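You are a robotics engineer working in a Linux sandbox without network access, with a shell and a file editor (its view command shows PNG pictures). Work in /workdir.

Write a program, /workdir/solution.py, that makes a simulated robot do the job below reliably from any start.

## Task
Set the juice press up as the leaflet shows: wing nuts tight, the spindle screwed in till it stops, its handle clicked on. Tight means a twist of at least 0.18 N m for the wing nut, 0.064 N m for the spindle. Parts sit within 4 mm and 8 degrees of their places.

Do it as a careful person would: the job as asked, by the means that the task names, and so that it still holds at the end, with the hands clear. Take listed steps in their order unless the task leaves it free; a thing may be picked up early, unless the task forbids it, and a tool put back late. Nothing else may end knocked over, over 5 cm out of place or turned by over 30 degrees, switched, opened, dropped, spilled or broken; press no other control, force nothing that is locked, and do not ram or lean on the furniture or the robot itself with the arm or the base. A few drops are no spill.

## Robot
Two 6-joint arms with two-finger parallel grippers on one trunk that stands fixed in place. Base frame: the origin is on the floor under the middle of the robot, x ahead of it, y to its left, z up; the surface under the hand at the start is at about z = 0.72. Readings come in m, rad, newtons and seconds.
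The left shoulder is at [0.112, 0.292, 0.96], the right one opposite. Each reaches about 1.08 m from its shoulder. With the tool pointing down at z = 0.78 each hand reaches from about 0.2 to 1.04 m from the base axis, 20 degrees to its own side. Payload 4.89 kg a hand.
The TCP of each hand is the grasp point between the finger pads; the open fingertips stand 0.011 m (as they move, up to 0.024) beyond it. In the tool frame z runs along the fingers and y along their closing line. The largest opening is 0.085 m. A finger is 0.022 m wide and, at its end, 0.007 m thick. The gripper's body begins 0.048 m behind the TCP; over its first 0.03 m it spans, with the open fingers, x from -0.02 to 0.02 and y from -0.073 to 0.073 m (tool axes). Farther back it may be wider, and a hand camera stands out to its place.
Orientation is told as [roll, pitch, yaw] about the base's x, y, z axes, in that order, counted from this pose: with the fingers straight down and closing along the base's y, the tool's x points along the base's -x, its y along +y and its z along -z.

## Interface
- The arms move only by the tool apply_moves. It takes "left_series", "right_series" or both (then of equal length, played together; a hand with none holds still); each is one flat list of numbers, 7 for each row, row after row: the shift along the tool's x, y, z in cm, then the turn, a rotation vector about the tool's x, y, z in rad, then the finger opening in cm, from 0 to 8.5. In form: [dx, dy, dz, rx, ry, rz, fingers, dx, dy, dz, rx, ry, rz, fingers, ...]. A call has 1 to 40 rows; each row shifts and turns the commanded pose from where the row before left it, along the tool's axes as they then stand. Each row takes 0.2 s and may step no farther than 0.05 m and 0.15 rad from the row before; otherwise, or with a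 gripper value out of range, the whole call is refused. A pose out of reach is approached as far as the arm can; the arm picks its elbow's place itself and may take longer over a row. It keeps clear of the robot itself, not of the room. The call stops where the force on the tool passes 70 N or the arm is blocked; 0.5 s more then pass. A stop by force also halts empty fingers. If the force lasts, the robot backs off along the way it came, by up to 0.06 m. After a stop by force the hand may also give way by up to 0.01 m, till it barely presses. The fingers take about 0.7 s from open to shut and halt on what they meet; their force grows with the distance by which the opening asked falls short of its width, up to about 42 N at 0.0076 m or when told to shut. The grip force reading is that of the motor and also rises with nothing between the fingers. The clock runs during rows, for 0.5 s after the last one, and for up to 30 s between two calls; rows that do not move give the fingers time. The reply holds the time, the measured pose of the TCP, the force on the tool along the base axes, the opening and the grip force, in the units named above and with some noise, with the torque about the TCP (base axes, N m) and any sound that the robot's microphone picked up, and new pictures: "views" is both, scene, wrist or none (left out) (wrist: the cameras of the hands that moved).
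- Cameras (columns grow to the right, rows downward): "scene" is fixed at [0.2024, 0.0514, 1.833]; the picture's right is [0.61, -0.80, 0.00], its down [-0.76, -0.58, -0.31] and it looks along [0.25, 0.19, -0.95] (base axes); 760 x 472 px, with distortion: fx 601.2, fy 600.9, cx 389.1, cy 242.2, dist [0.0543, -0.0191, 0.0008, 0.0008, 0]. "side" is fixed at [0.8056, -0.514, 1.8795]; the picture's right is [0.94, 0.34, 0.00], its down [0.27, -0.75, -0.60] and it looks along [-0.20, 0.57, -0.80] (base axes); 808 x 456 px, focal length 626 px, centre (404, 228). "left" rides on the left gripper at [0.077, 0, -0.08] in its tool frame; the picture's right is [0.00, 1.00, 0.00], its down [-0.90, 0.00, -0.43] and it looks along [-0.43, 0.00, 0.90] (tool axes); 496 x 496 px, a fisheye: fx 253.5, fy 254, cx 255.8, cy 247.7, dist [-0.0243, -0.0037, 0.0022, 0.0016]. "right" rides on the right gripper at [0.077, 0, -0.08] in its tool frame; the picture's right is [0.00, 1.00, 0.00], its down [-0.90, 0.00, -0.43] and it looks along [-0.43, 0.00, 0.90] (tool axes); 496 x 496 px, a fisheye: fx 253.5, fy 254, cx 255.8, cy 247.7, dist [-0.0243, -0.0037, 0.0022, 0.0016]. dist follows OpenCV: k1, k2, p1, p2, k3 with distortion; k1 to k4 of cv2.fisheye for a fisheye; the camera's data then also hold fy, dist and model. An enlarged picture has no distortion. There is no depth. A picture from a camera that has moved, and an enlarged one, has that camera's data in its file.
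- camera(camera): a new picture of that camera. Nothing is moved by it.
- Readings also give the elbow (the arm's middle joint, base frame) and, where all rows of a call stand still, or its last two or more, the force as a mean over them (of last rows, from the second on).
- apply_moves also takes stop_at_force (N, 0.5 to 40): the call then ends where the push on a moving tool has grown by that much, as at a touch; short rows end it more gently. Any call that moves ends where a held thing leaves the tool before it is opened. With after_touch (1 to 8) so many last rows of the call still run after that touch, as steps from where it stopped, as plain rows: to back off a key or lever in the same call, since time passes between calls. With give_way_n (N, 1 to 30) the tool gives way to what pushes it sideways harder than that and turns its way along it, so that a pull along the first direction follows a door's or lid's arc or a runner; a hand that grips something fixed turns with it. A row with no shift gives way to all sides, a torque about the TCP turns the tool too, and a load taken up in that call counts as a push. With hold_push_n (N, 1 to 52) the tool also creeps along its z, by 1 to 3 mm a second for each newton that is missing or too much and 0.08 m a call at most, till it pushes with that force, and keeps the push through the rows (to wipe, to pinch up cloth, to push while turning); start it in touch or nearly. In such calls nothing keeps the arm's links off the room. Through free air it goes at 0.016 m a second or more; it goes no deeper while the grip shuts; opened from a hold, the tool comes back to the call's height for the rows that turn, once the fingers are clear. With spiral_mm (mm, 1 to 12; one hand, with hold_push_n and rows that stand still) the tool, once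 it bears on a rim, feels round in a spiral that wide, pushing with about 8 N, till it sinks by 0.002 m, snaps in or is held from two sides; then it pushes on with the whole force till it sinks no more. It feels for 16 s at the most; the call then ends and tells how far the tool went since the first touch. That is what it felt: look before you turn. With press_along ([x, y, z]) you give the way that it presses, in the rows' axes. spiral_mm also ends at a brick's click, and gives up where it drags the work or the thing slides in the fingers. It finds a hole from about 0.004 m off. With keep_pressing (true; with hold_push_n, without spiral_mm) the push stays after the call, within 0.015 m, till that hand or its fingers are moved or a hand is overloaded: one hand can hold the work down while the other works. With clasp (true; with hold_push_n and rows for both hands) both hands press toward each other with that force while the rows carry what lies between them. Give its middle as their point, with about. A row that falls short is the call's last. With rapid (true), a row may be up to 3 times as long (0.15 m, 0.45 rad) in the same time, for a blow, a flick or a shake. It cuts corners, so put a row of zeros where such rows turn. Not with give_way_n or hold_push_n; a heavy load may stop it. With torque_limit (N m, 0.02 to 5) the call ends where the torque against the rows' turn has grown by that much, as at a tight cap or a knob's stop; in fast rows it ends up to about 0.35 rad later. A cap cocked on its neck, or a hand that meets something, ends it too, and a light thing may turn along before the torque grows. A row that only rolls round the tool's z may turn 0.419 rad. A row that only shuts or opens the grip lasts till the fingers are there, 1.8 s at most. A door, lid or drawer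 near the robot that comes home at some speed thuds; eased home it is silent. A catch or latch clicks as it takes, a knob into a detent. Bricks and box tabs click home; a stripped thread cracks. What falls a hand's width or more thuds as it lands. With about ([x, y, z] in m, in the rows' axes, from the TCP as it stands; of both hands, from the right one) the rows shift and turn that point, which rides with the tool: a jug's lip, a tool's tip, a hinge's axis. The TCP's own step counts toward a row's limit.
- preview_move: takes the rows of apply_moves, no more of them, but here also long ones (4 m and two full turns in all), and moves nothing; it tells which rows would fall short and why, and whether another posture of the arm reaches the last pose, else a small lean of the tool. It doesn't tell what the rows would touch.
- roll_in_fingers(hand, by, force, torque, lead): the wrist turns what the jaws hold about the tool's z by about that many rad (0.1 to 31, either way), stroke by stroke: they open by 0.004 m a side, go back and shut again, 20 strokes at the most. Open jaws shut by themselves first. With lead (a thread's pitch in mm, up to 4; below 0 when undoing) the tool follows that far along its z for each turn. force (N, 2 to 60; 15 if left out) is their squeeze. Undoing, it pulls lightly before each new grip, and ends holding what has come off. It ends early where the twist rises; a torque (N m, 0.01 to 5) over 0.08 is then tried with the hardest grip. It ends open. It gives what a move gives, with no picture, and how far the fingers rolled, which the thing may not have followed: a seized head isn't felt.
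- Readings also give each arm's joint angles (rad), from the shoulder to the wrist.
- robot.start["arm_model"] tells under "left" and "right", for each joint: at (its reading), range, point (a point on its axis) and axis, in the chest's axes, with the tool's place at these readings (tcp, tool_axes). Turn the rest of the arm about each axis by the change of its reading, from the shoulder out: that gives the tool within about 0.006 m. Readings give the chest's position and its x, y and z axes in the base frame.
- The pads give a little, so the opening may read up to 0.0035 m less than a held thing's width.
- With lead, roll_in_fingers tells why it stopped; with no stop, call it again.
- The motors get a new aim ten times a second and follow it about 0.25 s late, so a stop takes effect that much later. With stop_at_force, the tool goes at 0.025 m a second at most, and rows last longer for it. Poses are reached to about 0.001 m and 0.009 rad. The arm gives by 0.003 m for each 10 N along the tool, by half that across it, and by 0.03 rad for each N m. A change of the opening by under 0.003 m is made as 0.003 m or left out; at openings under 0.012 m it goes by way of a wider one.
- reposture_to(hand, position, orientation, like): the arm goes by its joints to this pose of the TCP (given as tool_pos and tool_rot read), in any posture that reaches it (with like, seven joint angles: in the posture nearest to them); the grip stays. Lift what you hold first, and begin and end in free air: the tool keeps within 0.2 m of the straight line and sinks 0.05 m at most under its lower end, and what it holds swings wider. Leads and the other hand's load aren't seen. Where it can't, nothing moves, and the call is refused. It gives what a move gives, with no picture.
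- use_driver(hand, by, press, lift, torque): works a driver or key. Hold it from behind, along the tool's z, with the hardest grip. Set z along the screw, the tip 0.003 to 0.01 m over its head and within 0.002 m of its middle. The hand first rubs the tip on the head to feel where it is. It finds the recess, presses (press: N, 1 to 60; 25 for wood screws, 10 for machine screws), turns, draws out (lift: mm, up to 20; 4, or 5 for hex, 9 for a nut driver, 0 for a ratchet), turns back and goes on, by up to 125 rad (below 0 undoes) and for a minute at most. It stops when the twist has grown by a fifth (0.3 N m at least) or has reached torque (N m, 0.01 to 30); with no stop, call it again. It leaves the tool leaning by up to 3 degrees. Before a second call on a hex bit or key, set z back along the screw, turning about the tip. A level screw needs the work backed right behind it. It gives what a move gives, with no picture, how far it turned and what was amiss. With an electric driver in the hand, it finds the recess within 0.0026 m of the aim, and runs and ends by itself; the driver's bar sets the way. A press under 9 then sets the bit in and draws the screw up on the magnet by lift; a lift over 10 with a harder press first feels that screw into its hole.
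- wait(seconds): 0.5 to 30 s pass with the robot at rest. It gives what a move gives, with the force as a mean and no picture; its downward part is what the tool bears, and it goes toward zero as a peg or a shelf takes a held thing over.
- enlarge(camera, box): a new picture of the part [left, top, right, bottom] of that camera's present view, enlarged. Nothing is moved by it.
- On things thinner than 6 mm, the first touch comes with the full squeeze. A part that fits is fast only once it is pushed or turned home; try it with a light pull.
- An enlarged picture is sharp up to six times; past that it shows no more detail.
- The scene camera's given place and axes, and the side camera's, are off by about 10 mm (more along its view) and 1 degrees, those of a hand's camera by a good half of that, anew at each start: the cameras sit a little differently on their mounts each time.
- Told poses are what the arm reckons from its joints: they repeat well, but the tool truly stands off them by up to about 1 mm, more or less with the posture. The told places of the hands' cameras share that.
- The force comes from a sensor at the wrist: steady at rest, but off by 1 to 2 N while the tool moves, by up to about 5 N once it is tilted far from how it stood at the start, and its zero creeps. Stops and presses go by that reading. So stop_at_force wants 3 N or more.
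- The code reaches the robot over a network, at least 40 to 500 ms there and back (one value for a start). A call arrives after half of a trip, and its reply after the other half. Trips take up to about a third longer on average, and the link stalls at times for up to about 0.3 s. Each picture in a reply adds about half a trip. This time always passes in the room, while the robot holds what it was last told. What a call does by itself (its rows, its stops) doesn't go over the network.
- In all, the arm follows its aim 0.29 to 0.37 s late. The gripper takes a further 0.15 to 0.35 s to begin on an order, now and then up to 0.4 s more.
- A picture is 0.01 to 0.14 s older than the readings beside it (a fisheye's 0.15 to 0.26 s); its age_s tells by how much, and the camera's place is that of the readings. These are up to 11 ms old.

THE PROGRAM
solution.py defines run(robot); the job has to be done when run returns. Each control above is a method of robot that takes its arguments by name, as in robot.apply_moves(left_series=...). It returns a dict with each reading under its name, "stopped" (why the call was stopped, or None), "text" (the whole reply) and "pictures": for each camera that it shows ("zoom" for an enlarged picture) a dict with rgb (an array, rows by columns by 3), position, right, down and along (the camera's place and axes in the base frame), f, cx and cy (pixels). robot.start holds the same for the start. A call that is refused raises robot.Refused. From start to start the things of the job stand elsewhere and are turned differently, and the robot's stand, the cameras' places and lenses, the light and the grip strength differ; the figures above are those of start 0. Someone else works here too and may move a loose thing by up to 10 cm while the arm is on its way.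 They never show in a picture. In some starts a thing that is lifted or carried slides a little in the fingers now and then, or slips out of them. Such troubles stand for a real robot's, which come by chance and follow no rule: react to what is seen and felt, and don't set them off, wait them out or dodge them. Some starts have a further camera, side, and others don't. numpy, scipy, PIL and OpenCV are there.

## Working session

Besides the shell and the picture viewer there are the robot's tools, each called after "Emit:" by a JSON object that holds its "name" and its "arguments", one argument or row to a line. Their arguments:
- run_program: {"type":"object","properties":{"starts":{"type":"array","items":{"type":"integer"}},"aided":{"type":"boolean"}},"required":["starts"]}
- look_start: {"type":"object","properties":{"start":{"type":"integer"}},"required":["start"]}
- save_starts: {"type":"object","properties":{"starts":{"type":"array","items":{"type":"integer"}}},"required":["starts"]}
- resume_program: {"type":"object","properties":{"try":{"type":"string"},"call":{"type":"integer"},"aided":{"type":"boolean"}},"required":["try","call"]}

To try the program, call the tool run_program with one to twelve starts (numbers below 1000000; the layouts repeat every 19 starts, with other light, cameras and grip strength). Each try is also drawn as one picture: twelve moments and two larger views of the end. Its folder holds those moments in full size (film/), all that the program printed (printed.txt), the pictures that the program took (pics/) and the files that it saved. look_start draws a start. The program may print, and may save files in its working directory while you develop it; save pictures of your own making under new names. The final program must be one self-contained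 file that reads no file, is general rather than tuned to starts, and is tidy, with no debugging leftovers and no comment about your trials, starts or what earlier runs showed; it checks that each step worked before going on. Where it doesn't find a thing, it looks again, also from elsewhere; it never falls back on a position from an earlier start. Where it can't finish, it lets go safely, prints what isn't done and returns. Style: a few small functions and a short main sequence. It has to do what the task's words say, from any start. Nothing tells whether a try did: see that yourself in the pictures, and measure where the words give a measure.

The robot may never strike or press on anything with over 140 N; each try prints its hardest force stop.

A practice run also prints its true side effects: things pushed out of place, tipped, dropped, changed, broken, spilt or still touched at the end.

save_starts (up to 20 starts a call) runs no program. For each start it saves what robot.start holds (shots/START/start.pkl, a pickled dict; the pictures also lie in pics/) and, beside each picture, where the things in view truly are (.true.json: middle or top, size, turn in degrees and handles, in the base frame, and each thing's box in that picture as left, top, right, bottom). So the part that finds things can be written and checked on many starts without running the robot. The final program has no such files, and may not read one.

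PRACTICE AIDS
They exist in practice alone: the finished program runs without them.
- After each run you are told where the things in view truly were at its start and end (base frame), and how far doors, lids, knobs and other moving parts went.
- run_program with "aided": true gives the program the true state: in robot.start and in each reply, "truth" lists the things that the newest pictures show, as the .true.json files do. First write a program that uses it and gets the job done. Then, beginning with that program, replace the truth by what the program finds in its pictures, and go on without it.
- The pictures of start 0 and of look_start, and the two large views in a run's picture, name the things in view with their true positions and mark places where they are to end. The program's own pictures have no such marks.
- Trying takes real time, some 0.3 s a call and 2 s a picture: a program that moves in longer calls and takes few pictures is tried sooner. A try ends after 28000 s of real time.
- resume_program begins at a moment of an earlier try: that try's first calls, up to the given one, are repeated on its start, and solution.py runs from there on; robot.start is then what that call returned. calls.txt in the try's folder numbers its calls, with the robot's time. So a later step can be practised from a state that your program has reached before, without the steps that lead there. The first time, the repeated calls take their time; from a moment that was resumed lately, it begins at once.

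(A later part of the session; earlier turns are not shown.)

```bash
cd /workdir; cat src/70_survey.py src/80_grips.py
```

```text
# ---------------------------------------------------------------- finding the press and its parts

def freedom(across, up, tilt, yaw):
    """How far a pose may be off, from mm and degrees."""
    return np.r_[np.array([across, across, up]) * MM, np.radians([tilt, tilt, yaw])]


def best(fits):
    return max(fits, key=lambda found: found[1], default=(None, 0))


def park(cell, hand):
    """Takes a hand out of the other's way."""
    y = -0.48 if hand is cell.right else cell.frame.T[1, 3] + 0.1
    home = pose((0.4, y, 1.2)) @ DOWN
    if hand.move(*(cell.route(home) if hand is cell.hand else [home])):
        raise Trouble(f'the {hand.name} arm could not be moved aside')


def work_with(cell, hand):
    """Changes hands; a camera that is used for the first time is calibrated on the frame."""
    if hand is not cell.hand:
        park(cell, cell.hand)
        cell.hand = hand
    if not hand.lens.error[:3, 3].any():
        calibrate(cell, scan(cell, FRAME_VIEWS), freedom(0.3, 0.3, 0, 0.1))


def find_frame(cell):
    """Looks over the table, from several places if need be, for the press frame."""
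    hand = cell.hand
    for x, y, yaw in ((0.45, 0.22, 0), (0.55, 0.1, 20), (0.45, 0.0, -20), (0.65, 0.25, 0)):
        hand.move(pose((x, y, 1.16)) @ gaze(yaw, 15))
        ahead = np.array([x + 0.2, y, 0.72])
        for T in candidates(FRAME, np.eye(4), [hand.look(ahead, 1)], ahead, 0.35, [ahead[2]]):
            view, base = hand.look(put(T, FRAME.middle), 0.24), pose(FRAME.solids[0].middle)
            T, score = best(fit(FRAME, T @ base @ spin(Z, turn) @ inv(base), [view], freedom(25, 10, 1, 8),
                                np.array([20, 12, 8, 5, 3, 2, 1]) * MM) for turn in range(0, 360, 90))
            if score > 0.3:
                cell.frame.T = level(T)
                return view
    raise Trouble('the press frame was not found')


# Point in the frame, radius and distance (mm), then the yaw and slant of the gaze (degrees).
WIDE_VIEWS = [((-20, 0, 90), 190, 370, -80, 30), ((-200, 180, 0), 240, 460, 0, 5),
              ((-20, 0, 90), 170, 330, 0, 48), ((-200, -190, 0), 240, 460, 0, 5),
              ((0, -230, 0), 240, 460, 45, 5), ((-20, 0, 90), 200, 450, 90, 35),
              ((-20, 0, 90), 190, 330, 155, 5), ((20, 190, 0), 240, 460, 70, 10)]
FRAME_VIEWS = [((-20, 0, 90), 170, 330, 10, 45), ((-40, -120, 40), 240, 420, 40, 25),
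               ((-20, 0, 90), 170, 330, 90, 45), ((-20, -60, 60), 220, 360, 140, 25)]


def scan(cell, views=WIDE_VIEWS):
    return [cell.view(put(cell.frame.T, np.array(at) * MM), radius * MM, distance * MM, gaze(yaw, slant))
            for at, radius, distance, yaw, slant in views]


def calibrate(cell, views, slack):
    """Finds the camera's error on its mount from the frame and the open pads; returns the frame's pose."""
    hand, others = cell.hand, cell.things(cell.frame)[1:]
    pads = [hand.look(put(hand.T, np.array([0, y, -0.008])), 0.04) for y in (-0.046, 0.046)]
    pads[0].cover = pads[1].cover = []
    T = fit(FRAME, cell.frame.T, views, slack, narrowing(10, 1), others, freedom(8, 8, 1, 1))[0]
    merit = fit(OPEN_PADS, pads[0].tool, pads, np.zeros(6), narrowing(5, 0.25), (), freedom(4, 4, 0, 0))[1]
    T, score = fit(FRAME, T, views, slack, narrowing(3), others, freedom(0, 0, 0.5, 0.5))
    if min(score, merit) < 0.3:
        hand.lens.error = np.eye(4)
        raise Trouble(f'the {hand.name} camera could not be calibrated')
    return T


def survey(cell):
    """Finds the frame, calibrates the left camera on it, and notes where the parts lie."""
    park(cell, cell.right)
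    views = [find_frame(cell), *scan(cell)]
    cell.frame.T = calibrate(cell, views, freedom(15, 10, 0, 3))
    take_stock(cell, views[1:], cell.parts[1:])


def take_stock(cell, views, parts):
    """Notes where parts lie on the table; what the wide views leave in doubt is looked at closely."""
    for part in parts:
        part.T, score = spot(cell, part, views, put(cell.frame.T, -0.11 * X), 0.38)
        if score < 0.38 and part is not cell.board and not verified(cell, part, part.T):
            with contextlib.suppress(Trouble):
                search(cell, part, None)


OTHER_TURNS = {BOARD: [(0, 0, 180)], BEAM: [(25, 0, 0), (-25, 0, 0), (0, 10, 0), (0, -10, 0)],
               NUT: [(30, 0, 0), (-30, 0, 0), (0, 0, 30), (0, 0, -30), (0, 25, 0), (0, -25, 0)]}


def narrowing(first, last=0.5):
    """Search widths from first down to last mm."""
    return np.geomspace(first, last, int(np.log(first / last) / 0.45) + 2) * MM


def refit(model, T, views, others):
    """Fits a part that lies near a pose, from other heights and turns too while the fit is poor."""
    views = [view for view in views if view.shows(view.project(put(T, model.middle)), -30)]
    slack, fits = np.clip(model.radius / MM / 5, 4, 10), []
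    starts = [(0, (0, 0, 0)), *[(0, turn) for turn in OTHER_TURNS.get(model, ())], (8, (0, 0, 0)), (-8, (0, 0, 0))]
    for rise, turn in starts if views else ():
        back = np.mean([unit(view.eye - T[:3, 3]) for view in views], axis=0)
        at = nudge(model, T, np.r_[back * rise * MM, T[:3, :3] @ np.radians(turn)])
        at, score = fit(model, at, views, freedom(slack, slack, 10, 10), narrowing(slack, 2), others)
        if model is PAN and score > 0.3 and len(views) > 1:
            at = best(fit(SPOUT, at @ spin(Z, a), views, freedom(0, 0, 0, 4), [2 * MM], [(PAN, at @ spin(Z, a)), *others])
                      for a in range(0, 360, 6))[0]
        at, score = fit(model, at, views, freedom(3, 3, 5, 5), narrowing(1.3), others)
        taken = any(other is model and np.linalg.norm(put(at, model.middle) - put(there, model.middle)) < model.radius / 2
                    for other, there in others)
        fits.append((at, 0 if taken else score))
        if not 0.15 < best(fits)[1] < 0.58:
            break
    return best(fits)


def steadied(cell, part, T, score, views):
    """A fitted pose, stood level on the table or the board if the views allow that."""
    floor = min(cell.table, cell.table + 8 * MM, key=lambda z: abs(T[2, 3] - z))
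    if lean(T) > 7 or abs(T[2, 3] - floor) > 4 * MM:
        return T, score
    top = pose(2 * part.model.middle)
    flat = level(T @ top) @ inv(top)
    flat, merit = fit(part.model, raised(flat, floor - flat[2, 3]), views, freedom(3, 0.5, 0, 3), narrowing(1.3), cell.things(part)[1:])
    return (flat, score) if merit > 0.8 * score else (T, score)


def spot(cell, part, views, middle, half, heights=(0, 8, 17)):
    """The best place for a part in an area of the views, at some heights (mm) over the table; its score."""
    model, others = part.model, cell.things(part)[1:]
    floors = cell.table + np.array(heights) * MM
    T, score = best(refit(model, T, views, others) for rest in model.rests
                    for T in candidates(model, rest, views, middle, half, floors, others, cell.bench_room))
    return steadied(cell, part, T, score, views) if score > 0.2 else (None, 0)


def recheck(cell, part, views, least=0.45):
    """Refits a part near where it was; False if the newest view does not show it there."""
    others, height = cell.things(part)[1:], (put(part.T, part.model.corners)[:, 2].min() - cell.table) / MM
    T, score = refit(part.model, part.T, views, others)
    if score < 0.58:
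        T, score = best([(T, score), spot(cell, part, views, part.middle, 0.015, height + np.array([-8, 0, 8]))])
    if score < least or fit(part.model, T, views[-1:], freedom(0.3, 0.3, 0.3, 0.3), [0.7 * MM], others)[1] < least:
        return False
    part.T = steadied(cell, part, T, score, views)[0]
    return True


def close_looks(cell, part):
    """Two close views of a part, from different sides."""
    heading = np.degrees(np.arctan2(-cell.hand.T[0, 1], cell.hand.T[1, 1]))
    views = []
    for slant in (0, 32):
        views.append(cell.view(part.middle, part.model.radius + 0.05, 0.27 + part.model.radius / 2,
                               gaze(heading, slant), part, views))
    return views


def verified(cell, part, T):
    """Close views of a part if it does lie near a pose; else None, and its pose is forgotten."""
    part.T = T
    if T is not None:
        views = close_looks(cell, part)
        if recheck(cell, part, views):
            return views
    part.T = None


def wide_looks(cell, last):
    """Areas to search, as (views, middle, half the width): round a last pose, the table, then it bit by bit."""
    def area(middle):
        return [cell.view(middle, 0.19, 0.4, gaze(yaw, slant)) for yaw, slant in ((0, 0), (40, 25))], middle, 0.15

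    if last is not None:
        yield area(np.r_[last[:2, 3], cell.table])
    yield scan(cell), put(cell.frame.T, -0.11 * X), 0.38
    for x, y in itertools.product((-0.3, -0.07, 0.16), (-0.25, 0, 0.25)):
        yield area(put(cell.frame.T, np.array([x, y, 0])))


def search(cell, part, last):
    """Looks for a part on the table and on the press, first where it was last; returns close views of it."""
    top = max([cell.table + 0.075, *[p.T[2, 3] + 2 * p.model.middle[2] for p in cell.parts if p.seated]])
    on_press = np.arange(BASE_TOP, (top - cell.table) / MM + 10, 12.5)
    for views, middle, half in wide_looks(cell, last):
        finds = [spot(cell, part, views, middle, half)]
        if np.linalg.norm((middle - cell.frame.middle)[:2]) < 0.2:
            finds.append(spot(cell, part, views, cell.frame.middle, 0.11, on_press))
        for T, _ in sorted(finds, key=lambda found: -found[1]):
            if close := verified(cell, part, T):
                return close
    raise Trouble(f'the {part.model.name} was not found')


def find(cell, part):
    """Brings the poses of a part and of its neighbours up to date; returns close views of it."""
    last = part.T
    views = verified(cell, part, last) or search(cell, part, last)
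    for other in cell.loose(part):
        if other.T is not None and all(view.shows(view.project(other.middle), 20) for view in views):
            recheck(cell, other, views)
    return views


# ---------------------------------------------------------------- choosing grips

HOVER, LIFT, LET_GO = 0.06, 0.02, 6
Grip = collections.namedtuple('Grip', 'T width opening cost')
ROUND, HALVES = [spin(Z, a) for a in range(0, 360, 15)], [np.eye(4), spin(Z, 180)]
ACROSS, TILTS = [spin(Z, 90), spin(Z, -90)], (0, 12, -12, 24, -24, 35, -35, 45, -45)


def grips(frames, width, bites, tilts=TILTS, shifts=(0,), spare=14, cost=0):
    """Grips that close along the y of some frames in a part; the tips go a bite (mm) past them."""
    return [Grip(frame @ DOWN @ spin(Y, tilt) @ pose(np.array([shift, 0, bite - fingertip(width)]) * MM),
                 width, width + spare, cost + 0.5 * rank + abs(shift) / 12)
            for frame in frames for tilt in tilts for shift in shifts for rank, bite in enumerate(bites)]


def around(turns, x=0, y=0, z=0):
    """Frames at a point (mm), turned about the part's axis, and turned round if it is off that axis."""
    return [turn @ pose(np.array([x, y, z]) * MM) @ half for turn in turns for half in (HALVES if x or y else HALVES[:1])]


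def wing_grips(slope, width, cost):
    frames = [half @ pose((0, 0, (14 - slope / 20) * MM)) @ spin(Y, slope) @ turn for half in HALVES for turn in ACROSS]
    tilts = [side * tilt for tilt in (0, 15, 30, *range(45, 140, 9), 150, 180) for side in (1, -1)]
    return grips(frames[:4 if slope else 2], width, (6.5, 4.5, 3), tilts, (0, 3, -3, 6, -6), 10, cost)


def end_grips(length, bites):
    frames = [pose((0, 0, length / 2 * MM)) @ spin(X, a) @ half for a in (90, -90) for half in HALVES]
    return grips(frames, length, bites, TILTS, (0, 4, -4), 10, 4)


GRIPS = {
    BEAKER: grips(around(ROUND, z=28), 44, (10, 5)),
    PAN: grips(around(ROUND, y=52.6, z=16), 4, (9, 4), spare=16),
    DISC: grips(around(ROUND, z=5), 60, (3.2, 0.5), spare=12),
    BASKET: grips(around(ROUND, y=42.8, z=68), 4, (7, 3), spare=16),
    PLATE: grips(around(ROUND, z=21), 24, (10, 5, 2), (*TILTS, 52, -52)),
    BEAM: [grip for x in (0, 15, 30, 45) for grip in grips(around(HALVES, x=x, z=8), 28, (5, 2, -1), cost=x / 15)]
          + grips(around(ROUND, z=22), 26, (4.5, 2.5), spare=10, cost=2),
    WASHER: grips(around(ROUND, z=1.6), 24, (3.4, 0.7), TILTS[:7], (0, 5, -5, 8, -8), 12),
    NUT: wing_grips(0, 37.6, 0) + wing_grips(29, 34.4, 4) + end_grips(21, (6.5, 4.5)) + end_grips(12, (-3, -4.5)),
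    SPINDLE: grips(around(ROUND, z=93), 28, (9, 5), (*TILTS, 6, -6, 55, -55, 70, -70, 90, -90)),
    HANDLE: [grip for a in (0, 20, -20) for grip in grips(around([h @ spin(Z, a) for h in HALVES], z=9), 26, (7, 4, 1), cost=abs(a) / 10)],
}


def way_in(T):
    """The most upright direction in the plane of the pads."""
    return unit(Z - T[2, 1] * T[:3, 1])


def backed(T, distance):
    return pose(way_in(T) * distance) @ T


def awkwardness(T, arm, roll):
    """A cost for bringing the arm, from a roll of its wrist, to a tool pose; inf if it cannot work there."""
    if lean(T @ DOWN) > 80 or not arm.reachable(T) or not arm.reachable(backed(T, HOVER)):
        return np.inf
    return ((lean(T @ DOWN) / 30) ** 2 + 30 * max(arm.overreach(T) + 0.02, 0)
            + max(abs(arm.roll(T)) - 2.4, 0) + abs(arm.roll(T) - roll) / 5)


def tightness(T, cell, part, shut, opening, least=0.6 * MM):
    """A cost for how hemmed in the hand is on its way to a tool pose; inf if it does not fit."""
    cost = 0
    for distance, gap in ((0, shut), (4 * MM, opening), (20 * MM, opening), (40 * MM, opening), (HOVER, opening)):
        room = cell.room(backed(T, distance), gap, part)
        if room.min() < least:
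            return np.inf
        cost += (np.clip(1 - room / (7 * MM), 0, 1) ** 2).sum() * (distance > 0)
    return cost


def best_goal(cell, part, grip, goals, limit, known, least=0.6 * MM):
    """The cost and the pose of the goal at which a part in this grip is set down best."""
    def once(function, T, *more):
        key = function, (T.round(4) + 0).tobytes()
        if key not in known:
            known[key] = function(T, *more)
        return known[key]

    offers = [(cost + 0.6 * once(awkwardness, goal @ grip.T, cell.hand, 0), goal) for cost, goal in goals]
    return cheapest(offers, lambda goal, _: (
        once(tightness, goal @ grip.T, cell, part, grip.width, grip.width + LET_GO, least), goal), limit)


def lift_for(cell, part):
    """How far a part has to rise to come off a post or out of a socket."""
    things = cell.things(part)
    return next((h for h in LIFT * np.arange(1, 3, 0.5) if gaps(part.model, raised(part.T, h), things).min() > 4 * MM), LIFT)


def plan(cell, part, goals):
    """The cheapest grip with room for the hand both where the part lies and at one of the goals; its cost first."""
    def surcharge(grip, limit):
        T = part.T @ grip.T
        cost = tightness(T, cell, part, grip.width, grip.opening)
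        if cost >= limit or gaps(jaws(round(grip.opening)), T, [(part.model, part.T)]).min() < MM:
            return np.inf, None
        rest, goal = best_goal(cell, part, grip, goals, limit - cost, known)
        if (goal is None or cell.way_out(backed(T, HOVER), grip.opening, []) is None
                or cell.way_out(raised(T, lift), grip.width, [(part, inv(grip.T))]) is None):
            return np.inf, None
        return cost + rest, grip

    if min(gaps(part.model, raised(part.T, h * MM), cell.things(part)).min() for h in (7, 14, 20)) < -2.5 * MM:
        return np.inf, None
    roll, lift, known = cell.hand.roll(cell.hand.aim), lift_for(cell, part), {}
    return cheapest([(grip.cost + awkwardness(part.T @ grip.T, cell.hand, roll)
                      + sum(np.sum(grip.T[:3, :3] * T[:3, :3]) > 2.8 for T in part.tried), grip)
                     for grip in GRIPS[part.model] if lean(goals[0][1] @ grip.T @ DOWN) < 80], surcharge)


def effort(cell, hand, part, T, goals):
    """What it would cost a hand to take a part from a pose to one of the goals; inf if it cannot."""
    actual, (cell.hand, part.T) = (cell.hand, part.T), (hand, T)
    cost = plan(cell, part, goals)[0] if goals else np.inf
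    cell.hand, part.T = actual
    return cost


def free_places(cell, part, rest):
    """Poses, with costs, in which a part can be put down for a while: on the bare table, or in its socket."""
    model, F = part.model, cell.frame.T
    if model is SPINDLE and lean(rest) == 0:
        return [(0, cell.board.T @ pose(SOCKET) @ turn) for turn in ROUND if cell.board.T is not None]
    spots = put(F, np.array([(x, y, 0.004) for x in np.arange(-0.37, 0.1, 0.02) for y in np.arange(-0.32, 0.3, 0.02)]))
    room = np.min([cell.bench_room(spots), *[m.distance(T, spots) for m, T in cell.things(part)[1:]]], axis=0) - model.radius
    cost = (2 * np.linalg.norm(spots - part.middle, axis=1) + 5 * np.maximum(spots[:, 0] - F[0, 3] + 0.2, 0)
            + 20 * np.maximum(0.08 - room, 0) + np.where(room < 0.015, np.inf, 0))
    places = []
    while len(places) < 48 and np.isfinite(cost.min()):
        x, y, _ = spots[cost.argmin()]
        if cell.room(pose((x, y, cell.table + 0.06)) @ DOWN, 60, part).min() > 0 and cell.left.overreach(pose((x, y, cell.table)) @ DOWN) < -0.1:
            places += [(cost.min(), pose((x, y, 0)) @ resting(model, turn @ rest, cell.table + MM)) for turn in ROUND[::2]]
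        cost[np.linalg.norm(spots[:, :2] - (x, y), axis=1) < 0.07] = np.inf
    return places
```

```bash
cd /workdir; cat src/85_handle.py src/87_fasten.py src/90_steps.py; cat dev/hooks.py dev/full.py dev/drop.py
```

```text
# ---------------------------------------------------------------- picking up and setting down

def check_hold(cell, point, radius):
    """Pictures a spot and refits the held part in that picture; returns the view."""
    hand, part = cell.hand, cell.held
    view, others = hand.look(point, radius), cell.things()[1:]
    T, score = fit(part.model, hand.T @ part.hold, [view], freedom(1, 0.3, 2, 2), narrowing(1.5), others)
    if score < 0.55:
        T, score = best([(T, score + 0.1), refit(part.model, hand.T @ part.hold, [view], others)])
    if score < 0.35 or hand.gap < 1.5 or part.model.distance(T, put(hand.T, np.array([0.012 * Z]))) > 0.02:
        cell.held, part.T = None, raised(hand.T @ part.hold, cell.table - (hand.T @ part.hold)[2, 3])
        raise Trouble(f'the {part.model.name} is not in the hand')
    part.T, part.hold = T, inv(hand.T) @ T
    return view


def slid(part, hold):
    """How far the held part has moved in the fingers since it was held so."""
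    points = np.array([0 * Z, 2 * part.model.middle]) if part.model.fold == 0 else part.model.skin
    return np.linalg.norm(put(part.hold, points) - put(hold, points), axis=1).max()


def approach(cell, part, goals, views):
    """Brings the open hand over a part, as seen from there; returns the grip, or None if there is none."""
    hand = cell.hand
    for _ in range(4):
        grip = plan(cell, part, goals)[1]
        if not grip:
            return None
        if apart(hand.T, backed(part.T @ grip.T, HOVER))[0] > 3 * MM or abs(hand.gap - grip.opening) > 2:
            hand.opening = grip.opening
            cell.travel(backed(part.T @ grip.T, HOVER))
        planned, views = part.T, [*views[:2], hand.look(part.middle, part.model.radius + 0.012)]
        if not recheck(cell, part, views):
            part.tried.append(grip.T)
            views = find(cell, part)
        elif (apart(planned, part.T)[0] < 4 * MM and apart(planned, part.T)[1] < 0.12
              and tightness(part.T @ grip.T, cell, part, grip.width, grip.opening, -0.2 * MM) < np.inf):
            return grip
    raise Trouble(f'the {part.model.name} could not be approached')


def close_on(cell, part, grip):
    """Goes down from hovering, and shuts the fingers on a part."""
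    hand, T = cell.hand, part.T @ grip.T
    hand.move(backed(T, HOVER), rest=0)
    for _ in range(2):
        hand.move(T, step=3.5 * MM, stop_at_force=6)
    if apart(hand.T, T)[0] > 2.5 * MM:
        raise Trouble(f'the fingers met something beside the {part.model.name}')
    if part.model is WASHER and cell.room(raised(T, -1.5 * MM), grip.width, part).min() < 0:
        hand.move(raised(T, -4 * MM), step=0.5 * MM, stop_at_force=3)
        hand.move(raised(hand.aim, 0.8 * MM))
    view = hand.look(part.middle, part.model.radius + 0.012)
    if fit(part.model, part.T, [view], freedom(0.7, 0.5, 1, 2), narrowing(1.2, 0.7), cell.things(part)[1:])[1] < 0.35:
        raise Trouble(f'the {part.model.name} is no longer there')
    hand.fingers(grip.width - 10)
    cell.held, part.hold = part, inv(hand.T) @ part.T
    if abs(hand.gap - grip.width) > 2.5:
        hand.fingers(0)
        check_hold(cell, part.middle, part.model.radius + 0.012)


def pick(cell, part, goals, views):
    """Picks a part up so that it can be set down at one of the goals; False if there is no way to."""
    hand, grip = cell.hand, approach(cell, part, goals, views)
    if not grip:
        return False
    part.tried.append(grip.T)
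    close_on(cell, part, grip)
    start, hold = hand.aim, part.hold
    if hand.move(raised(start, lift_for(cell, part)), step=4 * MM, stop_at_force=20):
        raise Trouble(f'the {part.model.name} did not come free')
    check_hold(cell, put(hand.T @ hold, part.model.middle), part.model.radius + 0.012)
    if slid(part, hold) > 7 * MM:
        hand.move(start, step=2.5 * MM, stop_at_force=4)
        release(cell)
        raise Trouble(f'the {part.model.name} slid in the fingers')
    return True


def carry(cell, goals, height, support=None):
    """Takes the held part to a height over the best goal; returns that goal as seen from there."""
    hand, part = cell.hand, cell.held
    for _ in range(3):
        held = Grip(inv(part.hold), hand.gap + 1, None, 0)
        goal = best_goal(cell, part, held, [(cost, raised(T, 2 * MM)) for cost, T in goals], np.inf, {}, -1.5 * MM)[1]
        if goal is None:
            raise Trouble(f'there is no room to set the {part.model.name} down')
        goal = raised(goal, -2 * MM)
        cell.travel(raised(goal, height) @ held.T)
        view = check_hold(cell, put(raised(goal, height / 2), part.model.middle), part.model.radius + height / 2 + 0.02)
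        if apart(part.hold, inv(held.T))[0] < 3 * MM and apart(part.hold, inv(held.T))[1] < 0.07:
            break
    if support:
        others = [*cell.things(support)[1:], (part.model, part.T)]
        T, score = fit(support.model, support.T, [view], freedom(1, 0.1, 0, 0), narrowing(1.5), others)
        if score > 0.3:
            goal = T @ inv(support.T) @ goal
    return goal


def lower(cell, goal, entry):
    """Lowers the held part to a goal, feeling for the way in if it lands on a rim."""
    hand, part = cell.hand, cell.held

    def short():
        return (hand.T @ part.hold - goal)[2, 3]

    if not hand.move(raised(goal, entry + 6 * MM) @ inv(part.hold), step=5 * MM, stop_at_force=8):
        hand.move(raised(goal, -0.5 * MM) @ inv(part.hold), step=2.5 * MM, stop_at_force=8)
    if np.clip(entry / 2, 2 * MM, 3 * MM) < short() < entry + 3 * MM:
        hand.play([hand.aim] * 3, hold_push_n=8, spiral_mm=4, press_along=(-hand.T[2, :3]).tolist())
        hand.move(raised(hand.T, -short()), step=2.5 * MM, stop_at_force=8)
    if short() > 3.5 * MM:
        raise Trouble(f'the {part.model.name} did not go down into its place')


def withdraw(cell):
    if cell.hand.move(backed(cell.hand.aim, HOVER), step=5 * MM, stop_at_force=8):
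        raise Trouble('the hand did not come clear')


def release(cell):
    """Opens the fingers and lifts the hand off the part."""
    hand, part = cell.hand, cell.held
    part.T, cell.held = hand.T @ part.hold, None
    hand.fingers(hand.gap + LET_GO + 2)
    withdraw(cell)


def put_down(cell, places):
    entry = SOCKET_DEPTH if cell.held.model is SPINDLE else 0
    lower(cell, carry(cell, places, entry + LIFT), entry)
    release(cell)


def back_off(cell):
    """Lifts the hand after a mishap; it keeps what it still holds."""
    hand, part = cell.hand, cell.held
    if not part:
        hand.fingers(max(hand.opening, hand.gap + LET_GO))
    hand.move(backed(hand.aim, 0.04), step=5 * MM, stop_at_force=15)
    if part:
        check_hold(cell, put(hand.T @ part.hold, part.model.middle), part.model.radius + 0.02)


def let_go(cell):
    """Puts down what the hand holds, in a free place."""
    if cell.held:
        put_down(cell, [place for rest in cell.held.model.rests for place in free_places(cell, cell.held, rest)])
# ---------------------------------------------------------------- seating, screwing and clicking on

ROLL_END = 2.88
Thread = collections.namedtuple('Thread', 'grips twist')
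THREADS = {NUT: Thread(grips(around(HALVES, z=19), 4, (4,), (0,), spare=44), 0.36),
           SPINDLE: Thread(grips(around(ROUND, z=93), 28, (7,), (0,), spare=12), 0.2)}
HUB_GRIPS = grips(around(HALVES, z=9), 26, (5,), (0,))


def upright_at(place, T):
    """A place, turned about the vertical as a pose is."""
    return pose(place[:3, 3], turn_of(level(T)))


def regrip(cell, part, grips):
    """Rolls the open hand back as far as it goes, and shuts it on a part that stands on its thread."""
    hand = cell.hand
    grip = min((g for g in grips if hand.roll(part.T @ g.T) > -ROLL_END), key=lambda g: hand.roll(part.T @ g.T))
    T, hand.opening = part.T @ grip.T, grip.opening
    if apart(hand.aim, T)[0] > 8 * MM or lean(hand.aim @ DOWN) > 3:
        cell.travel(raised(T, 0.03))
    else:
        hand.twirl(hand.roll(T) - hand.roll(hand.aim), 0.4)
        hand.settle()
    if hand.move(T, step=3.5 * MM, stop_at_force=6):
        raise Trouble(f'the fingers met something beside the {part.model.name}')
    zero = hand.twist
    hand.fingers(grip.width - 10)
    if not max(grip.width - 5, 1.5) < hand.gap < grip.width + 4:
        raise Trouble(f'the fingers missed the {part.model.name}')
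    return zero


def tighten(hand, twist):
    """Turns on in small steps; True once the wrist keeps reading a twist."""
    for _ in range(16):
        if hand.roll(hand.aim) > ROLL_END:
            break
        hand.twirl(0.03, 0.1)
        for _ in range(3 if hand.twist >= twist else 0):
            hand.play([hand.aim])
            if hand.twist >= 0.9 * twist:
                return True
    return False


def follow(cell, part, place):
    """Refits the height and the turn of a part on its thread."""
    view = cell.hand.look(part.middle, part.model.radius + 0.008)
    T, score = fit(part.model, part.T, [view], freedom(1, 1.5, 0.5, 8), narrowing(2.5), cell.things(part)[1:])
    if score > 0.3:
        part.T = upright_at(raised(place, max((T - place)[2, 3], 0)), T)


def screw(cell, part, place):
    """Turns a part that stands on its thread home, stroke by stroke, and tightens it."""
    hand, thread = cell.hand, THREADS[part.model]
    for stroke in range(24):
        zero, before = regrip(cell, part, thread.grips), hand.T
        speed = 0.32 if stroke and (part.T - place)[2, 3] > 4 * MM else 0.16
        stopped = hand.twirl(ROLL_END - hand.roll(before), speed, hold_push_n=4, torque_limit=0.5 * thread.twist)
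        tight = stopped and tighten(hand, zero + thread.twist)
        if tight and (part.T - place + hand.T - before)[2, 3] > 3.5 * MM:
            hand.twirl(-ROLL_END - hand.roll(hand.aim), 0.16)
            tight = False
        part.T = raised(part.T @ pose(turn=Z * (hand.roll(before) - hand.roll(hand.T))), (hand.T - before)[2, 3])
        hand.fingers(thread.grips[0].opening)
        follow(cell, part, place)
        if tight:
            return withdraw(cell)
    raise Trouble(f'the {part.model.name} does not get tight')


def withstands_pull(cell, part):
    """Tries whether a part is fast, with a light pull."""
    hand = cell.hand
    regrip(cell, part, HUB_GRIPS)
    start = hand.aim
    fast = hand.move(raised(start, 4 * MM), step=0.5 * MM, stop_at_force=4)
    hand.move(start, step=MM, stop_at_force=10)
    hand.fingers(HUB_GRIPS[0].opening)
    withdraw(cell)
    return bool(fast)


def click_on(cell, part, place):
    """Presses the handle home with the shut fingertips."""
    hand, top = cell.hand, pose(2 * part.model.middle + fingertip(0) * MM * Z)
    T = min((part.T @ top @ turn @ DOWN for turn in ROUND), key=lambda T: apart(T, hand.aim)[1])
    cell.travel(raised(T, 0.02))
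    hand.fingers(0)
    hand.move(raised(T, -0.022), step=1.2 * MM, stop_at_force=32)
    clicked = any(sound in hand.reply.get('heard', '') for sound in ('snap', 'click'))
    withdraw(cell)
    if not (clicked or withstands_pull(cell, part)):
        raise Trouble('the handle did not click on')
# ---------------------------------------------------------------- the steps of the leaflet

def put_aside(cell, part, goals=()):
    """Moves a part with either hand to a free place, from which it can go on to its goals; False if neither can."""
    for rest in sorted(part.model.rests, key=lambda rest: abs(lean(rest) - lean(part.T))):
        places = free_places(cell, part, rest)
        for hand in (cell.left, cell.right):
            if effort(cell, hand, part, part.T, places) == np.inf:
                continue
            useful = [(cost + (effort(cell, cell.left, part, T, goals) if goals else 0), T) for cost, T in places]
            if effort(cell, hand, part, part.T, useful) < np.inf:
                work_with(cell, hand)
                if pick(cell, part, useful, find(cell, part)):
                    put_down(cell, useful)
                    return True
    return False


def make_way(cell, part, goals):
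    """Moves a part, or else what hems it in, so that it can be taken to its goals."""
    others = [p for p in cell.loose(part) if p.T is not None and (p.model is not SPINDLE or lean(p.T) > 45)]
    near = sorted((min(gaps(p.model, p.T, [(part.model, raised(part.T, 5 * MM))]))
                   + np.linalg.norm(p.middle - part.middle) - p.model.radius, i) for i, p in enumerate(others))
    if not (put_aside(cell, part, goals) or any(put_aside(cell, others[i]) for gap, i in near if gap < 0.12)):
        raise Trouble(f'the {part.model.name} cannot be reached')


# A part ends at a place (mm) on the axis of another, in one of some turns. It enters a guide of some
# depth on the way there, and is let go a rise above the place, to drop or to be fastened from there.
Step = collections.namedtuple('Step', 'model on at turns entry rise fasten', defaults=[0, None])
STEPS = [Step(BEAKER, FRAME, (RING_X, 0, BASE_TOP), ROUND, 4 * MM),
         Step(PAN, FRAME, (0, 0, PEDESTAL_TOP), ROUND[:1], 9 * MM),
         Step(DISC, PAN, (0, 0, 66), ROUND, 20 * MM),
         Step(BASKET, PAN, (0, 0, 71.3), ROUND, 15 * MM),
         Step(PLATE, BASKET, (0, 0, 129.6), ROUND, 16 * MM),
         Step(BEAM, FRAME, (0, 0, POST_TOP), ACROSS, 34 * MM),
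         *[Step(WASHER, FRAME, (0, y, 211.8), ROUND, 15 * MM, 3.5 * MM) for y in (POST_Y, -POST_Y)],
         *[Step(NUT, FRAME, (0, y, 214.8), ROUND, 8 * MM, 7 * MM, screw) for y in (POST_Y, -POST_Y)],
         Step(SPINDLE, BEAM, (0, 0, 162.5), ROUND, 48.5 * MM, 11.5 * MM, screw),
         Step(HANDLE, SPINDLE, (0, 0, 264.3), ACROSS, 10 * MM, 2.2 * MM, click_on)]


def place_of(cell, step):
    """The part on which a step's part sits, and the pose in which it belongs there."""
    x, y, z = np.array(step.at) * MM
    support = next(part for part in cell.parts if part.model is step.on)
    return support, pose((*put(support.T, np.array([x, y, 0]))[:2], cell.table + z), turn_of(cell.frame.T))


def in_place(T, place, step):
    x, y, z = (T - place)[:3, 3]
    return (np.hypot(x, y) < 2.8 * MM and -3 * MM < z < step.rise + 3 * MM and lean(T) < 6.5
            and min(apart(level(T), place @ turn)[1] for turn in step.turns) < 0.14)


def fetch(cell, part, place, step, goals):
    """Picks a step's part up, clearing the way if need be; False if it stands in its place already."""
    for _ in range(5):
        work_with(cell, cell.left)
        views = find(cell, part)
        if in_place(part.T, place, step):
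            return False
        if pick(cell, part, goals, views):
            return True
        make_way(cell, part, goals)
    raise Trouble(f'the {part.model.name} cannot be picked up')


def confirm(cell, part, place, step):
    """Checks by eye that a part that was let go sits in its place."""
    view = cell.hand.look(part.middle, part.model.radius + 0.012)
    part.T, score = fit(part.model, part.T, [view], freedom(1, 1.5, 1, 3), narrowing(2.5), cell.things(part)[1:])
    if score < 0.45 or not in_place(part.T, place, step):
        find(cell, part)
    if not in_place(part.T, place, step):
        raise Trouble(f'the {part.model.name} does not sit in its place')


def fit_on(cell, part, step):
    """One attempt at a step, from wherever its part is."""
    support, place = place_of(cell, step)
    goals = [(0, raised(place, step.rise) @ turn) for turn in step.turns]
    if cell.held or fetch(cell, part, place, step, goals):
        lower(cell, carry(cell, goals, step.entry + 14 * MM, support), step.entry)
        release(cell)
        confirm(cell, part, place, step)
    if step.fasten:
        part.T = upright_at(raised(place, (part.T - place)[2, 3]), part.T)
        step.fasten(cell, part, place)
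        confirm(cell, part, place, step._replace(rise=0))
    part.T, part.seated = upright_at(pose((*part.T[:2, 3], place[2, 3])), part.T), True


def do(cell, step):
    """Does a step of the leaflet, with new attempts after mishaps."""
    part = min((p for p in cell.loose() if p.model is step.model), key=lambda p: p.T is None)
    for attempt in range(9):
        try:
            if attempt:
                back_off(cell)
            if attempt % 2 == 0 or cell.held is not part:
                let_go(cell)
            if attempt in (4, 7) and not cell.held:
                take_stock(cell, scan(cell), [cell.board, *cell.loose(part)])
            return fit_on(cell, part, step)
        except (Trouble, cell.hand.robot.Refused) as trouble:
            print(f'{part.model.name}, attempt {attempt + 1}: {trouble}')
    raise Trouble(f'the {part.model.name} could not be fitted')


def clear_hands(cell):
    """Lets go of whatever is held and takes the working hand away."""
    for attempt in range(3 if cell.frame.T is not None else 0):
        try:
            if attempt or cell.hand.opening < cell.hand.gap - 2:
                back_off(cell)
            let_go(cell)
            return park(cell, cell.hand)
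        except (Trouble, cell.hand.robot.Refused) as trouble:
            print(f'The hand is not clear: {trouble}.')


def run(robot):
    cell, undone = Cell(robot), list(STEPS)
    try:
        survey(cell)
        while undone:
            do(cell, undone[0])
            del undone[0]
        print('The juice press is set up.')
    except (Trouble, robot.Refused) as trouble:
        print(f'Stopped: {trouble}. Not fitted:', ', '.join(step.model.name for step in undone))
    clear_hands(cell)
# ======== dev hooks
import pickle, time, traceback
TRUTH = {}; NOTES = open('notes.txt', 'w'); CALLS = [0]; CLOCK = [0]; DEPTH = [0]; CELL = []
def fmt(x):
    if isinstance(x, np.ndarray) and x.shape == (4, 4):
        L = inv(CELL[0].frame.T) @ x if CELL and CELL[0].frame.T is not None else x
        return f"<{L[0,3]*1e3:.1f},{L[1,3]*1e3:.1f},{L[2,3]*1e3:.1f} l{lean(L):.1f} y{np.degrees(np.arctan2(L[1,0],L[0,0])):.0f}>"
    if isinstance(x, Part): return x.model.name
    if isinstance(x, Grip): return f'Grip(w{x.width} c{x.cost:.1f} tilt{lean(x.T@DOWN):.0f})'
    return np.round(x, 3).tolist() if isinstance(x, (np.ndarray, float)) else x
def say(*a):
    print(f'[{CALLS[0]} {CLOCK[0]:.0f}s]' + ' ' * DEPTH[0], *[fmt(x) for x in a], file=NOTES, flush=True)
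class Logged:
    def __init__(s, robot):
        s._r = robot; s.start = robot.start; s.Refused = robot.Refused
        s.keep('start', {}, robot.start)
    def keep(s, name, k, r):
        CLOCK[0] = r.get('time_s', CLOCK[0])
        for t in r.get('truth') or []: TRUTH[(t['name'], tuple(np.round(t.get('middle', t.get('centre', (0, 0, 0)))[:2], 2)))] = t
        d = dict(r); d['pictures'] = {c: dict(p, rgb=cv2.imencode('.png', p['rgb'], [cv2.IMWRITE_PNG_COMPRESSION, 1])[1]) for c, p in (r.get('pictures') or {}).items()}
        with open('log.pkl', 'ab') as f: pickle.dump((CALLS[0], name, k, d), f)
        h = 'right' if 'right_series' in k else 'left'
        sound = [l for l in r.get('text', '').splitlines() if 'sound' in l.lower() or 'heard' in l.lower()]
        if name not in ('start', 'camera', 'enlarge') and (r.get('stopped') or sound or 'hold_push_n' in k or name != 'apply_moves'):
            say('  !', name, {a: b for a, b in k.items() if 'series' not in a and a != 'press_along'}, r.get('stopped'), sound, 'F', r[h + '_force'], 'M', r[h + '_ft_torque'])
    def __getattr__(s, name):
        def call(**k):
            r = getattr(s._r, name)(**k); CALLS[0] += 1; s.keep(name, k, r); return r
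        return call
def record(tag, **k):
    with open('rec.pkl', 'ab') as f: pickle.dump((CALLS[0], tag, k), f)
def state(cell):
    return dict(parts=[(p.T, p.hold, p.seated) for p in cell.parts], held=cell.parts.index(cell.held) if cell.held else None, hand=cell.hand.name,
                hands={h.name: (h.lens.error, h.lens.table, (h.lens.mount,), h.opening, {k: v for k, v in h.picture.items() if k != 'rgb'}) for h in (cell.left, cell.right)})
_look = Hand.look
def look(self, point, radius):
    v = _look(self, point, radius); v.call = CALLS[0]
    record('look', T=self.T, gap=self.gap, point=point, radius=radius, side=self.name, state=state(CELL[0])); return v
Hand.look = look
LASTFIT = [None]
_fit = fit
def fit(*a, **k):
    LASTFIT[0] = _fit(*a, **k); return LASTFIT[0]
def spy(name, show):
    f = globals()[name]
    def g(*a, **k):
        DEPTH[0] += 1; t0 = time.process_time()
        try: r = f(*a, **k)
        except Trouble as e:
            if not getattr(e, 'told', 0): say(name, 'TROUBLE', e); e.told = 1
            raise
        finally: DEPTH[0] -= 1
        dt = time.process_time() - t0
        if name not in ('fit_on', 'let_go'): say(name, *show(r, *a), *([f'cpu {dt:.0f}s'] if dt > 8 else []))
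        record(name, state=state(CELL[0]))
        return r
    globals()[name] = g
def feel(c): return ['gap', round(c.hand.gap, 1), 'F', np.round(c.hand.reply[c.hand.name + '_force'], 1).tolist()]
spy('calibrate', lambda r, c, *a: [c.hand.name, r[:3, 3], float(LASTFIT[0][1]), c.hand.lens.error[:3, 3] * 1e3])
spy('survey', lambda r, c: ['missing', [p.model.name for p in c.parts if p.T is None]])
spy('take_stock', lambda r, c, *a: [c.board.T])
spy('search', lambda r, c, p, l: [p, p.T])
spy('find', lambda r, c, p: [p, p.T, float(LASTFIT[0][1])])
spy('approach', lambda r, c, p, *a: [r, p.T, float(LASTFIT[0][1]), 'lean', round(lean(c.hand.T @ DOWN))])
spy('close_on', lambda r, c, p, g: [*feel(c), 'off', ((c.hand.T - p.T @ g.T)[:3, 3] * 1e3).round(1)])
_check = check_hold
def check_hold(cell, *a):
    p = cell.held; h0 = p.hold; v = _check(cell, *a); d = inv(h0) @ p.hold
    say('hold', p.T, 'moved', ((put(p.hold, p.model.middle) - put(h0, p.model.middle)) * 1e3).round(1), np.degrees(h0[:3, :3] @ turn_of(d)).round(1), float(LASTFIT[0][1]), *feel(cell)); return v
spy('carry', lambda r, c, *a: [r, float(LASTFIT[0][1]), 'lean', round(lean(c.hand.T @ DOWN))])
spy('lower', lambda r, c, *a: [c.hand.T @ c.held.hold, *feel(c)])
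spy('release', lambda r, c: feel(c))
spy('put_aside', lambda r, c, p, *a: [r, p, p.T])
spy('regrip', lambda r, c, p, g: [c.hand.T, round(c.hand.roll(c.hand.T), 2), *feel(c), 'tw', r, c.hand.twist])
spy('tighten', lambda r, h, t: [r, t, h.twist, round(h.roll(h.T), 2)])
spy('follow', lambda r, c, p, *a: [p.T, float(LASTFIT[0][1])])
spy('confirm', lambda r, c, p, *a: [p, p.T, float(LASTFIT[0][1])])
spy('do', lambda r, c, st: ['DONE', st.model.name])
spy('fit_on', lambda r, *a: [])
spy('let_go', lambda r, *a: [])
spy('click_on', lambda r, c, *a: [])
spy('withstands_pull', lambda r, c, *a: [r])
STEPS[-1] = STEPS[-1]._replace(fasten=click_on)
def begin(robot, saved=None):
    robot = Logged(robot)
    if saved:
        st = pickle.loads(bytes.fromhex(saved)); robot.start = dict(robot.start)
        robot.start['pictures'] = {n: dict(h[4], rgb=np.full((496, 496, 3), 128, np.uint8)) for n, h in st['hands'].items()}
    cell = Cell(robot); CELL.append(cell)
    if saved:
        for p, s in zip(cell.parts, st['parts']): p.T, p.hold, p.seated = s
        for h in (cell.left, cell.right): h.lens.error, h.lens.table, _, h.opening, _ = st['hands'][h.name]
        cell.held = None if st['held'] is None else cell.parts[st['held']]; cell.hand = getattr(cell, st['hand'])
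    return cell
_run, _Cell = run, Cell
def run(robot):
    global Cell
    cell = begin(robot); Cell = lambda r: cell
    try: _run(cell.hand.robot)
    except Exception:
        say(traceback.format_exc()); print('CRASH')
    say('end cpu', time.process_time())
# ======== deliberate drops (testing only)
import os
_travel = _Cell.travel
DROPS = {}
def travel(cell, B):
    hand, part = cell.hand, cell.held
    if 'rng' not in DROPS:
        seed = int(abs(hand.robot.start['left_tool_pos'][0]) * 1e4 + abs(hand.robot.start['right_tool_pos'][1]) * 1e7); DROPS['rng'] = rng = np.random.default_rng(seed + SALT)
        DROPS['left'] = [p for p in cell.parts[2:] if rng.random() < CHANCE.get(p.model.name, 0)]; say('will drop', *DROPS['left'])
    if part in DROPS['left']:
        path = [hand.aim]
        for T in cell.route(B): path += hand.leg(path[-1], T)
        if len(path) > 6:
            DROPS['left'].remove(part); k = int(DROPS['rng'].integers(4, min(len(path), 40)))
            steps = [inv(A) @ B for A, B in itertools.pairwise(path[:k + 1])]
            rows = [float(v) for i, s in enumerate(steps) for v in (*s[:3, 3] * 100, *turn_of(s), (hand.opening if i < k - 3 else hand.gap + 3.5) / 10)]
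            hand.note(hand.robot.apply_moves(**{hand.name + '_series': rows + [0, 0, 0, 0, 0, 0, rows[-1]] * (k < 39)}))
            say('DROPPED', part, hand.T @ part.hold, k, len(path), hand.reply.get('heard')); hand.fingers(hand.opening)
            raise Trouble('the arm did not arrive: dropped on purpose')
    return _travel(cell, B)
_Cell.travel = travel
SALT = 0
CHANCE = {'beaker': .35, 'pan': .35, 'drain disc': .4, 'basket': .4, 'pressing plate': .4, 'cross beam': .45, 'washer': .35, 'wing nut': .4, 'spindle': .8, 'handle': 1}
```

```bash
cd /workdir; cat dev/replay.py dev/why.py dev/n.sh dev/sum.sh; ls runs/022_start37 runs/022_start37/film; ls runs | tail -30
```

```text
import sys,pickle,time,json,glob; sys.path.insert(0,'/workdir/dev')
from view import *
g=load(); globals().update({k:v for k,v in g.items() if not k.startswith('__')})
np.set_printoptions(precision=2,suppress=True,linewidth=200)
def stream(p):
    with open(p,'rb') as f:
        while True:
            try: yield pickle.load(f)
            except EOFError: return
class Run:
    def __init__(s,d):
        s.d=d=(glob.glob(f'/workdir/runs/{d}')+glob.glob(f'/workdir/runs/{d}*'))[0]; s.log={c:(n,k,r) for c,n,k,r in stream(d+'/log.pkl')}; s.rec=list(stream(d+'/rec.pkl'))
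        s.start=dict(s.log[0][2]); s.start['pictures']={c:s.dec(p) for c,p in s.start['pictures'].items()}
        s.looks={c:k for c,t,k in s.rec if t=='look'}
        if 'state' in s.rec[-1][2] or any('state' in k for k in s.looks.values()):
            st=[k['state'] for c,t,k in s.rec if 'state' in k][-1]; s.F=st['parts'][0][0]; s.lenses={}
            for n,h in st['hands'].items():
                s.start['pictures'].setdefault(n,dict(h[4],rgb=np.full((496,496,3),128,np.uint8)))
                s.lenses[n]=L=Lens(s.start['pictures'][n],pose(s.start[n+'_tool_pos'],Rotation.from_euler('xyz',s.start[n+'_tool_rot']).as_rotvec())@DOWN); L.mount=h[2] if isinstance(h[2],tuple) else MOUNT; L.mount=L.mount[0] if isinstance(L.mount,tuple) else L.mount; L.error,L.table=h[:2]; L.error=L.error if h[2] is None or isinstance(h[2],tuple) else MOUNT@L.error@inv(MOUNT)
            s.lens=s.lenses['left']; return
        s.lens=Lens(s.start['pictures']['left']); s.lenses={'left':s.lens}
        for c,t,k in s.rec:
            if t=='survey': s.F=k['F']; s.lens.error=k['error']
            if t=='truth': s.truth=k['truth']
    def dec(s,p): return dict(p,rgb=cv2.imdecode(p['rgb'],1))
    def view(s,c):
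        k=s.looks[c]; p=s.dec(list(s.log[c][2]['pictures'].values())[0]); v=View(p,s.lenses[k.get('side','left')],k['gap']); v.call=c; return v
    def survey(s):
        e=[c for c,t,k in s.rec if t=='survey'][0]; return [s.view(c) for c in s.looks if c<=e][1:]
    def get(s,tag): return [(c,k) for c,t,k in s.rec if t==tag]
    def state(s,c,after=False):
        r=[k['state'] for cc,t,k in s.rec if cc<=c and 'state' in k and (after or cc<c or t=='look' or c not in s.looks)]; return r[-1]
    def cell(s,c,after=False):
        class Rb: start=s.start
        cell=Cell(Rb); st=s.state(c,after)
        for p,x in zip(cell.parts,st['parts']): p.T,p.hold,p.seated=x
        for h in (cell.left,cell.right):
            h.lens=s.lenses[h.name]; h.opening=st['hands'][h.name][3]
            h.note([r for cc,(n,k,r) in s.log.items() if cc<=c and 'left_tool_pos' in r][-1])
        cell.held=None if st['held'] is None else cell.parts[st['held']]; cell.hand=getattr(cell,st['hand']); return cell
    def fmt(s,x):
        if x is None: return 'None'
        L=inv(s.F)@x; return f"<{L[0,3]*1e3:.1f},{L[1,3]*1e3:.1f},{L[2,3]*1e3:.1f} l{lean(L):.1f} y{np.degrees(np.arctan2(L[1,0],L[0,0])):.0f}>"
def why(cell,part):
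    c=collections.Counter(); lift={m.name:round(1000*min(gaps(part.model,raised(part.T,h*MM),[(m,T)]).min() for h in (8,18,30)),1) for m,T in cell.things(part)}
    for grip in GRIPS[part.model]:
        A=part.T@grip.T
        if lean(A@DOWN)>50: continue
        if awkwardness(A,cell.hand,0)>1e9: c['reach']+=1; continue
        if gaps(jaws(round(grip.opening)), grip.T, [(part.model, np.eye(4))]).min() < MM: c['self']+=1; continue
        r=set()
        for d,gap in((0,grip.width),(4*MM,grip.opening),(.02,grip.opening),(.04,grip.opening),(.06,grip.opening)):
            T=backed(A,d)
            if 1: r|={'arm-'+m.name.split()[-1] for m,at in cell.things(part) if m.distance(at,cell.hand.forearm(T)).min()<ARM_GIRTH}
            for m,at in cell.things(part):
                if gaps(gripper(round(gap)),T,[(m,at)]).min()<.6*MM: r.add(m.name.split()[-1])
        c['+'.join(sorted(r))]+=1
    return f"{(put(inv(cell.frame.T),part.middle)*1000).round()} {[(k,v) for k,v in lift.items() if v<0]} {c.most_common(6)}"
#!/bin/bash
# usage: n.sh run [from-pattern] [lines]
sed -n "/${2:-.}/,\$p" /workdir/runs/$1/notes.txt | grep -v '^ \|^Trace\|^$' | sed -E "s/stopped in row ([0-9]+) \((left|right) hand\): /row \1: /; s/the force on the tool changed by as much as was asked/FORCE/; s/; the commanded pose [a-z' ,]*//; s/apply_moves //; s/'//g; s/, /,/g" | cut -c1-${W:-190} | head -${3:-200}
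#!/bin/bash
# usage: sum.sh RUNNUMBER : troubles and odd things per start
for d in /workdir/runs/$1_start*; do echo "== $(basename $d) $(grep -c 'do DONE' $d/notes.txt) done, $(tail -1 $d/notes.txt)"; 
grep -h "TROUBLE\|missing \['\|search \|put_aside\|heard: [^s]\|spiral\|withstands\|Traceback\|tighten False" $d/notes.txt | sed -E "s/stopped in row ([0-9]+) \((left|right) hand\): /row \1: /; s/; the commanded pose [a-z' ,]*//; s/apply_moves //; s/'//g; s/, /,/g; s/ +/ /g; s/ F \[.*//" | cut -c1-${W:-130} | head -${2:-12}; done
runs/022_start37:
calls.txt
film
film.png
log.pkl
notes.txt
pics
printed.txt
rec.pkl
solution.py

runs/022_start37/film:
00_0s.png
01_24s.png
02_69s.png
03_95s.png
04_118s.png
05_149s.png
06_183s.png
07_233s.png
08_277s.png
09_346s.png
10_415s.png
11_520s.png
020_start21
020_start22
020_start23
020_start24
020_start25
020_start30
021_start19
021_start20
021_start24
021_start25
021_start26
021_start28
021_start31
021_start32
021_start33
021_start34
021_start35
021_start36
022_start37
022_start38
022_start39
022_start40
022_start41
022_start42
022_start43
022_start44
022_start45
022_start46
022_start47
022_start48
```

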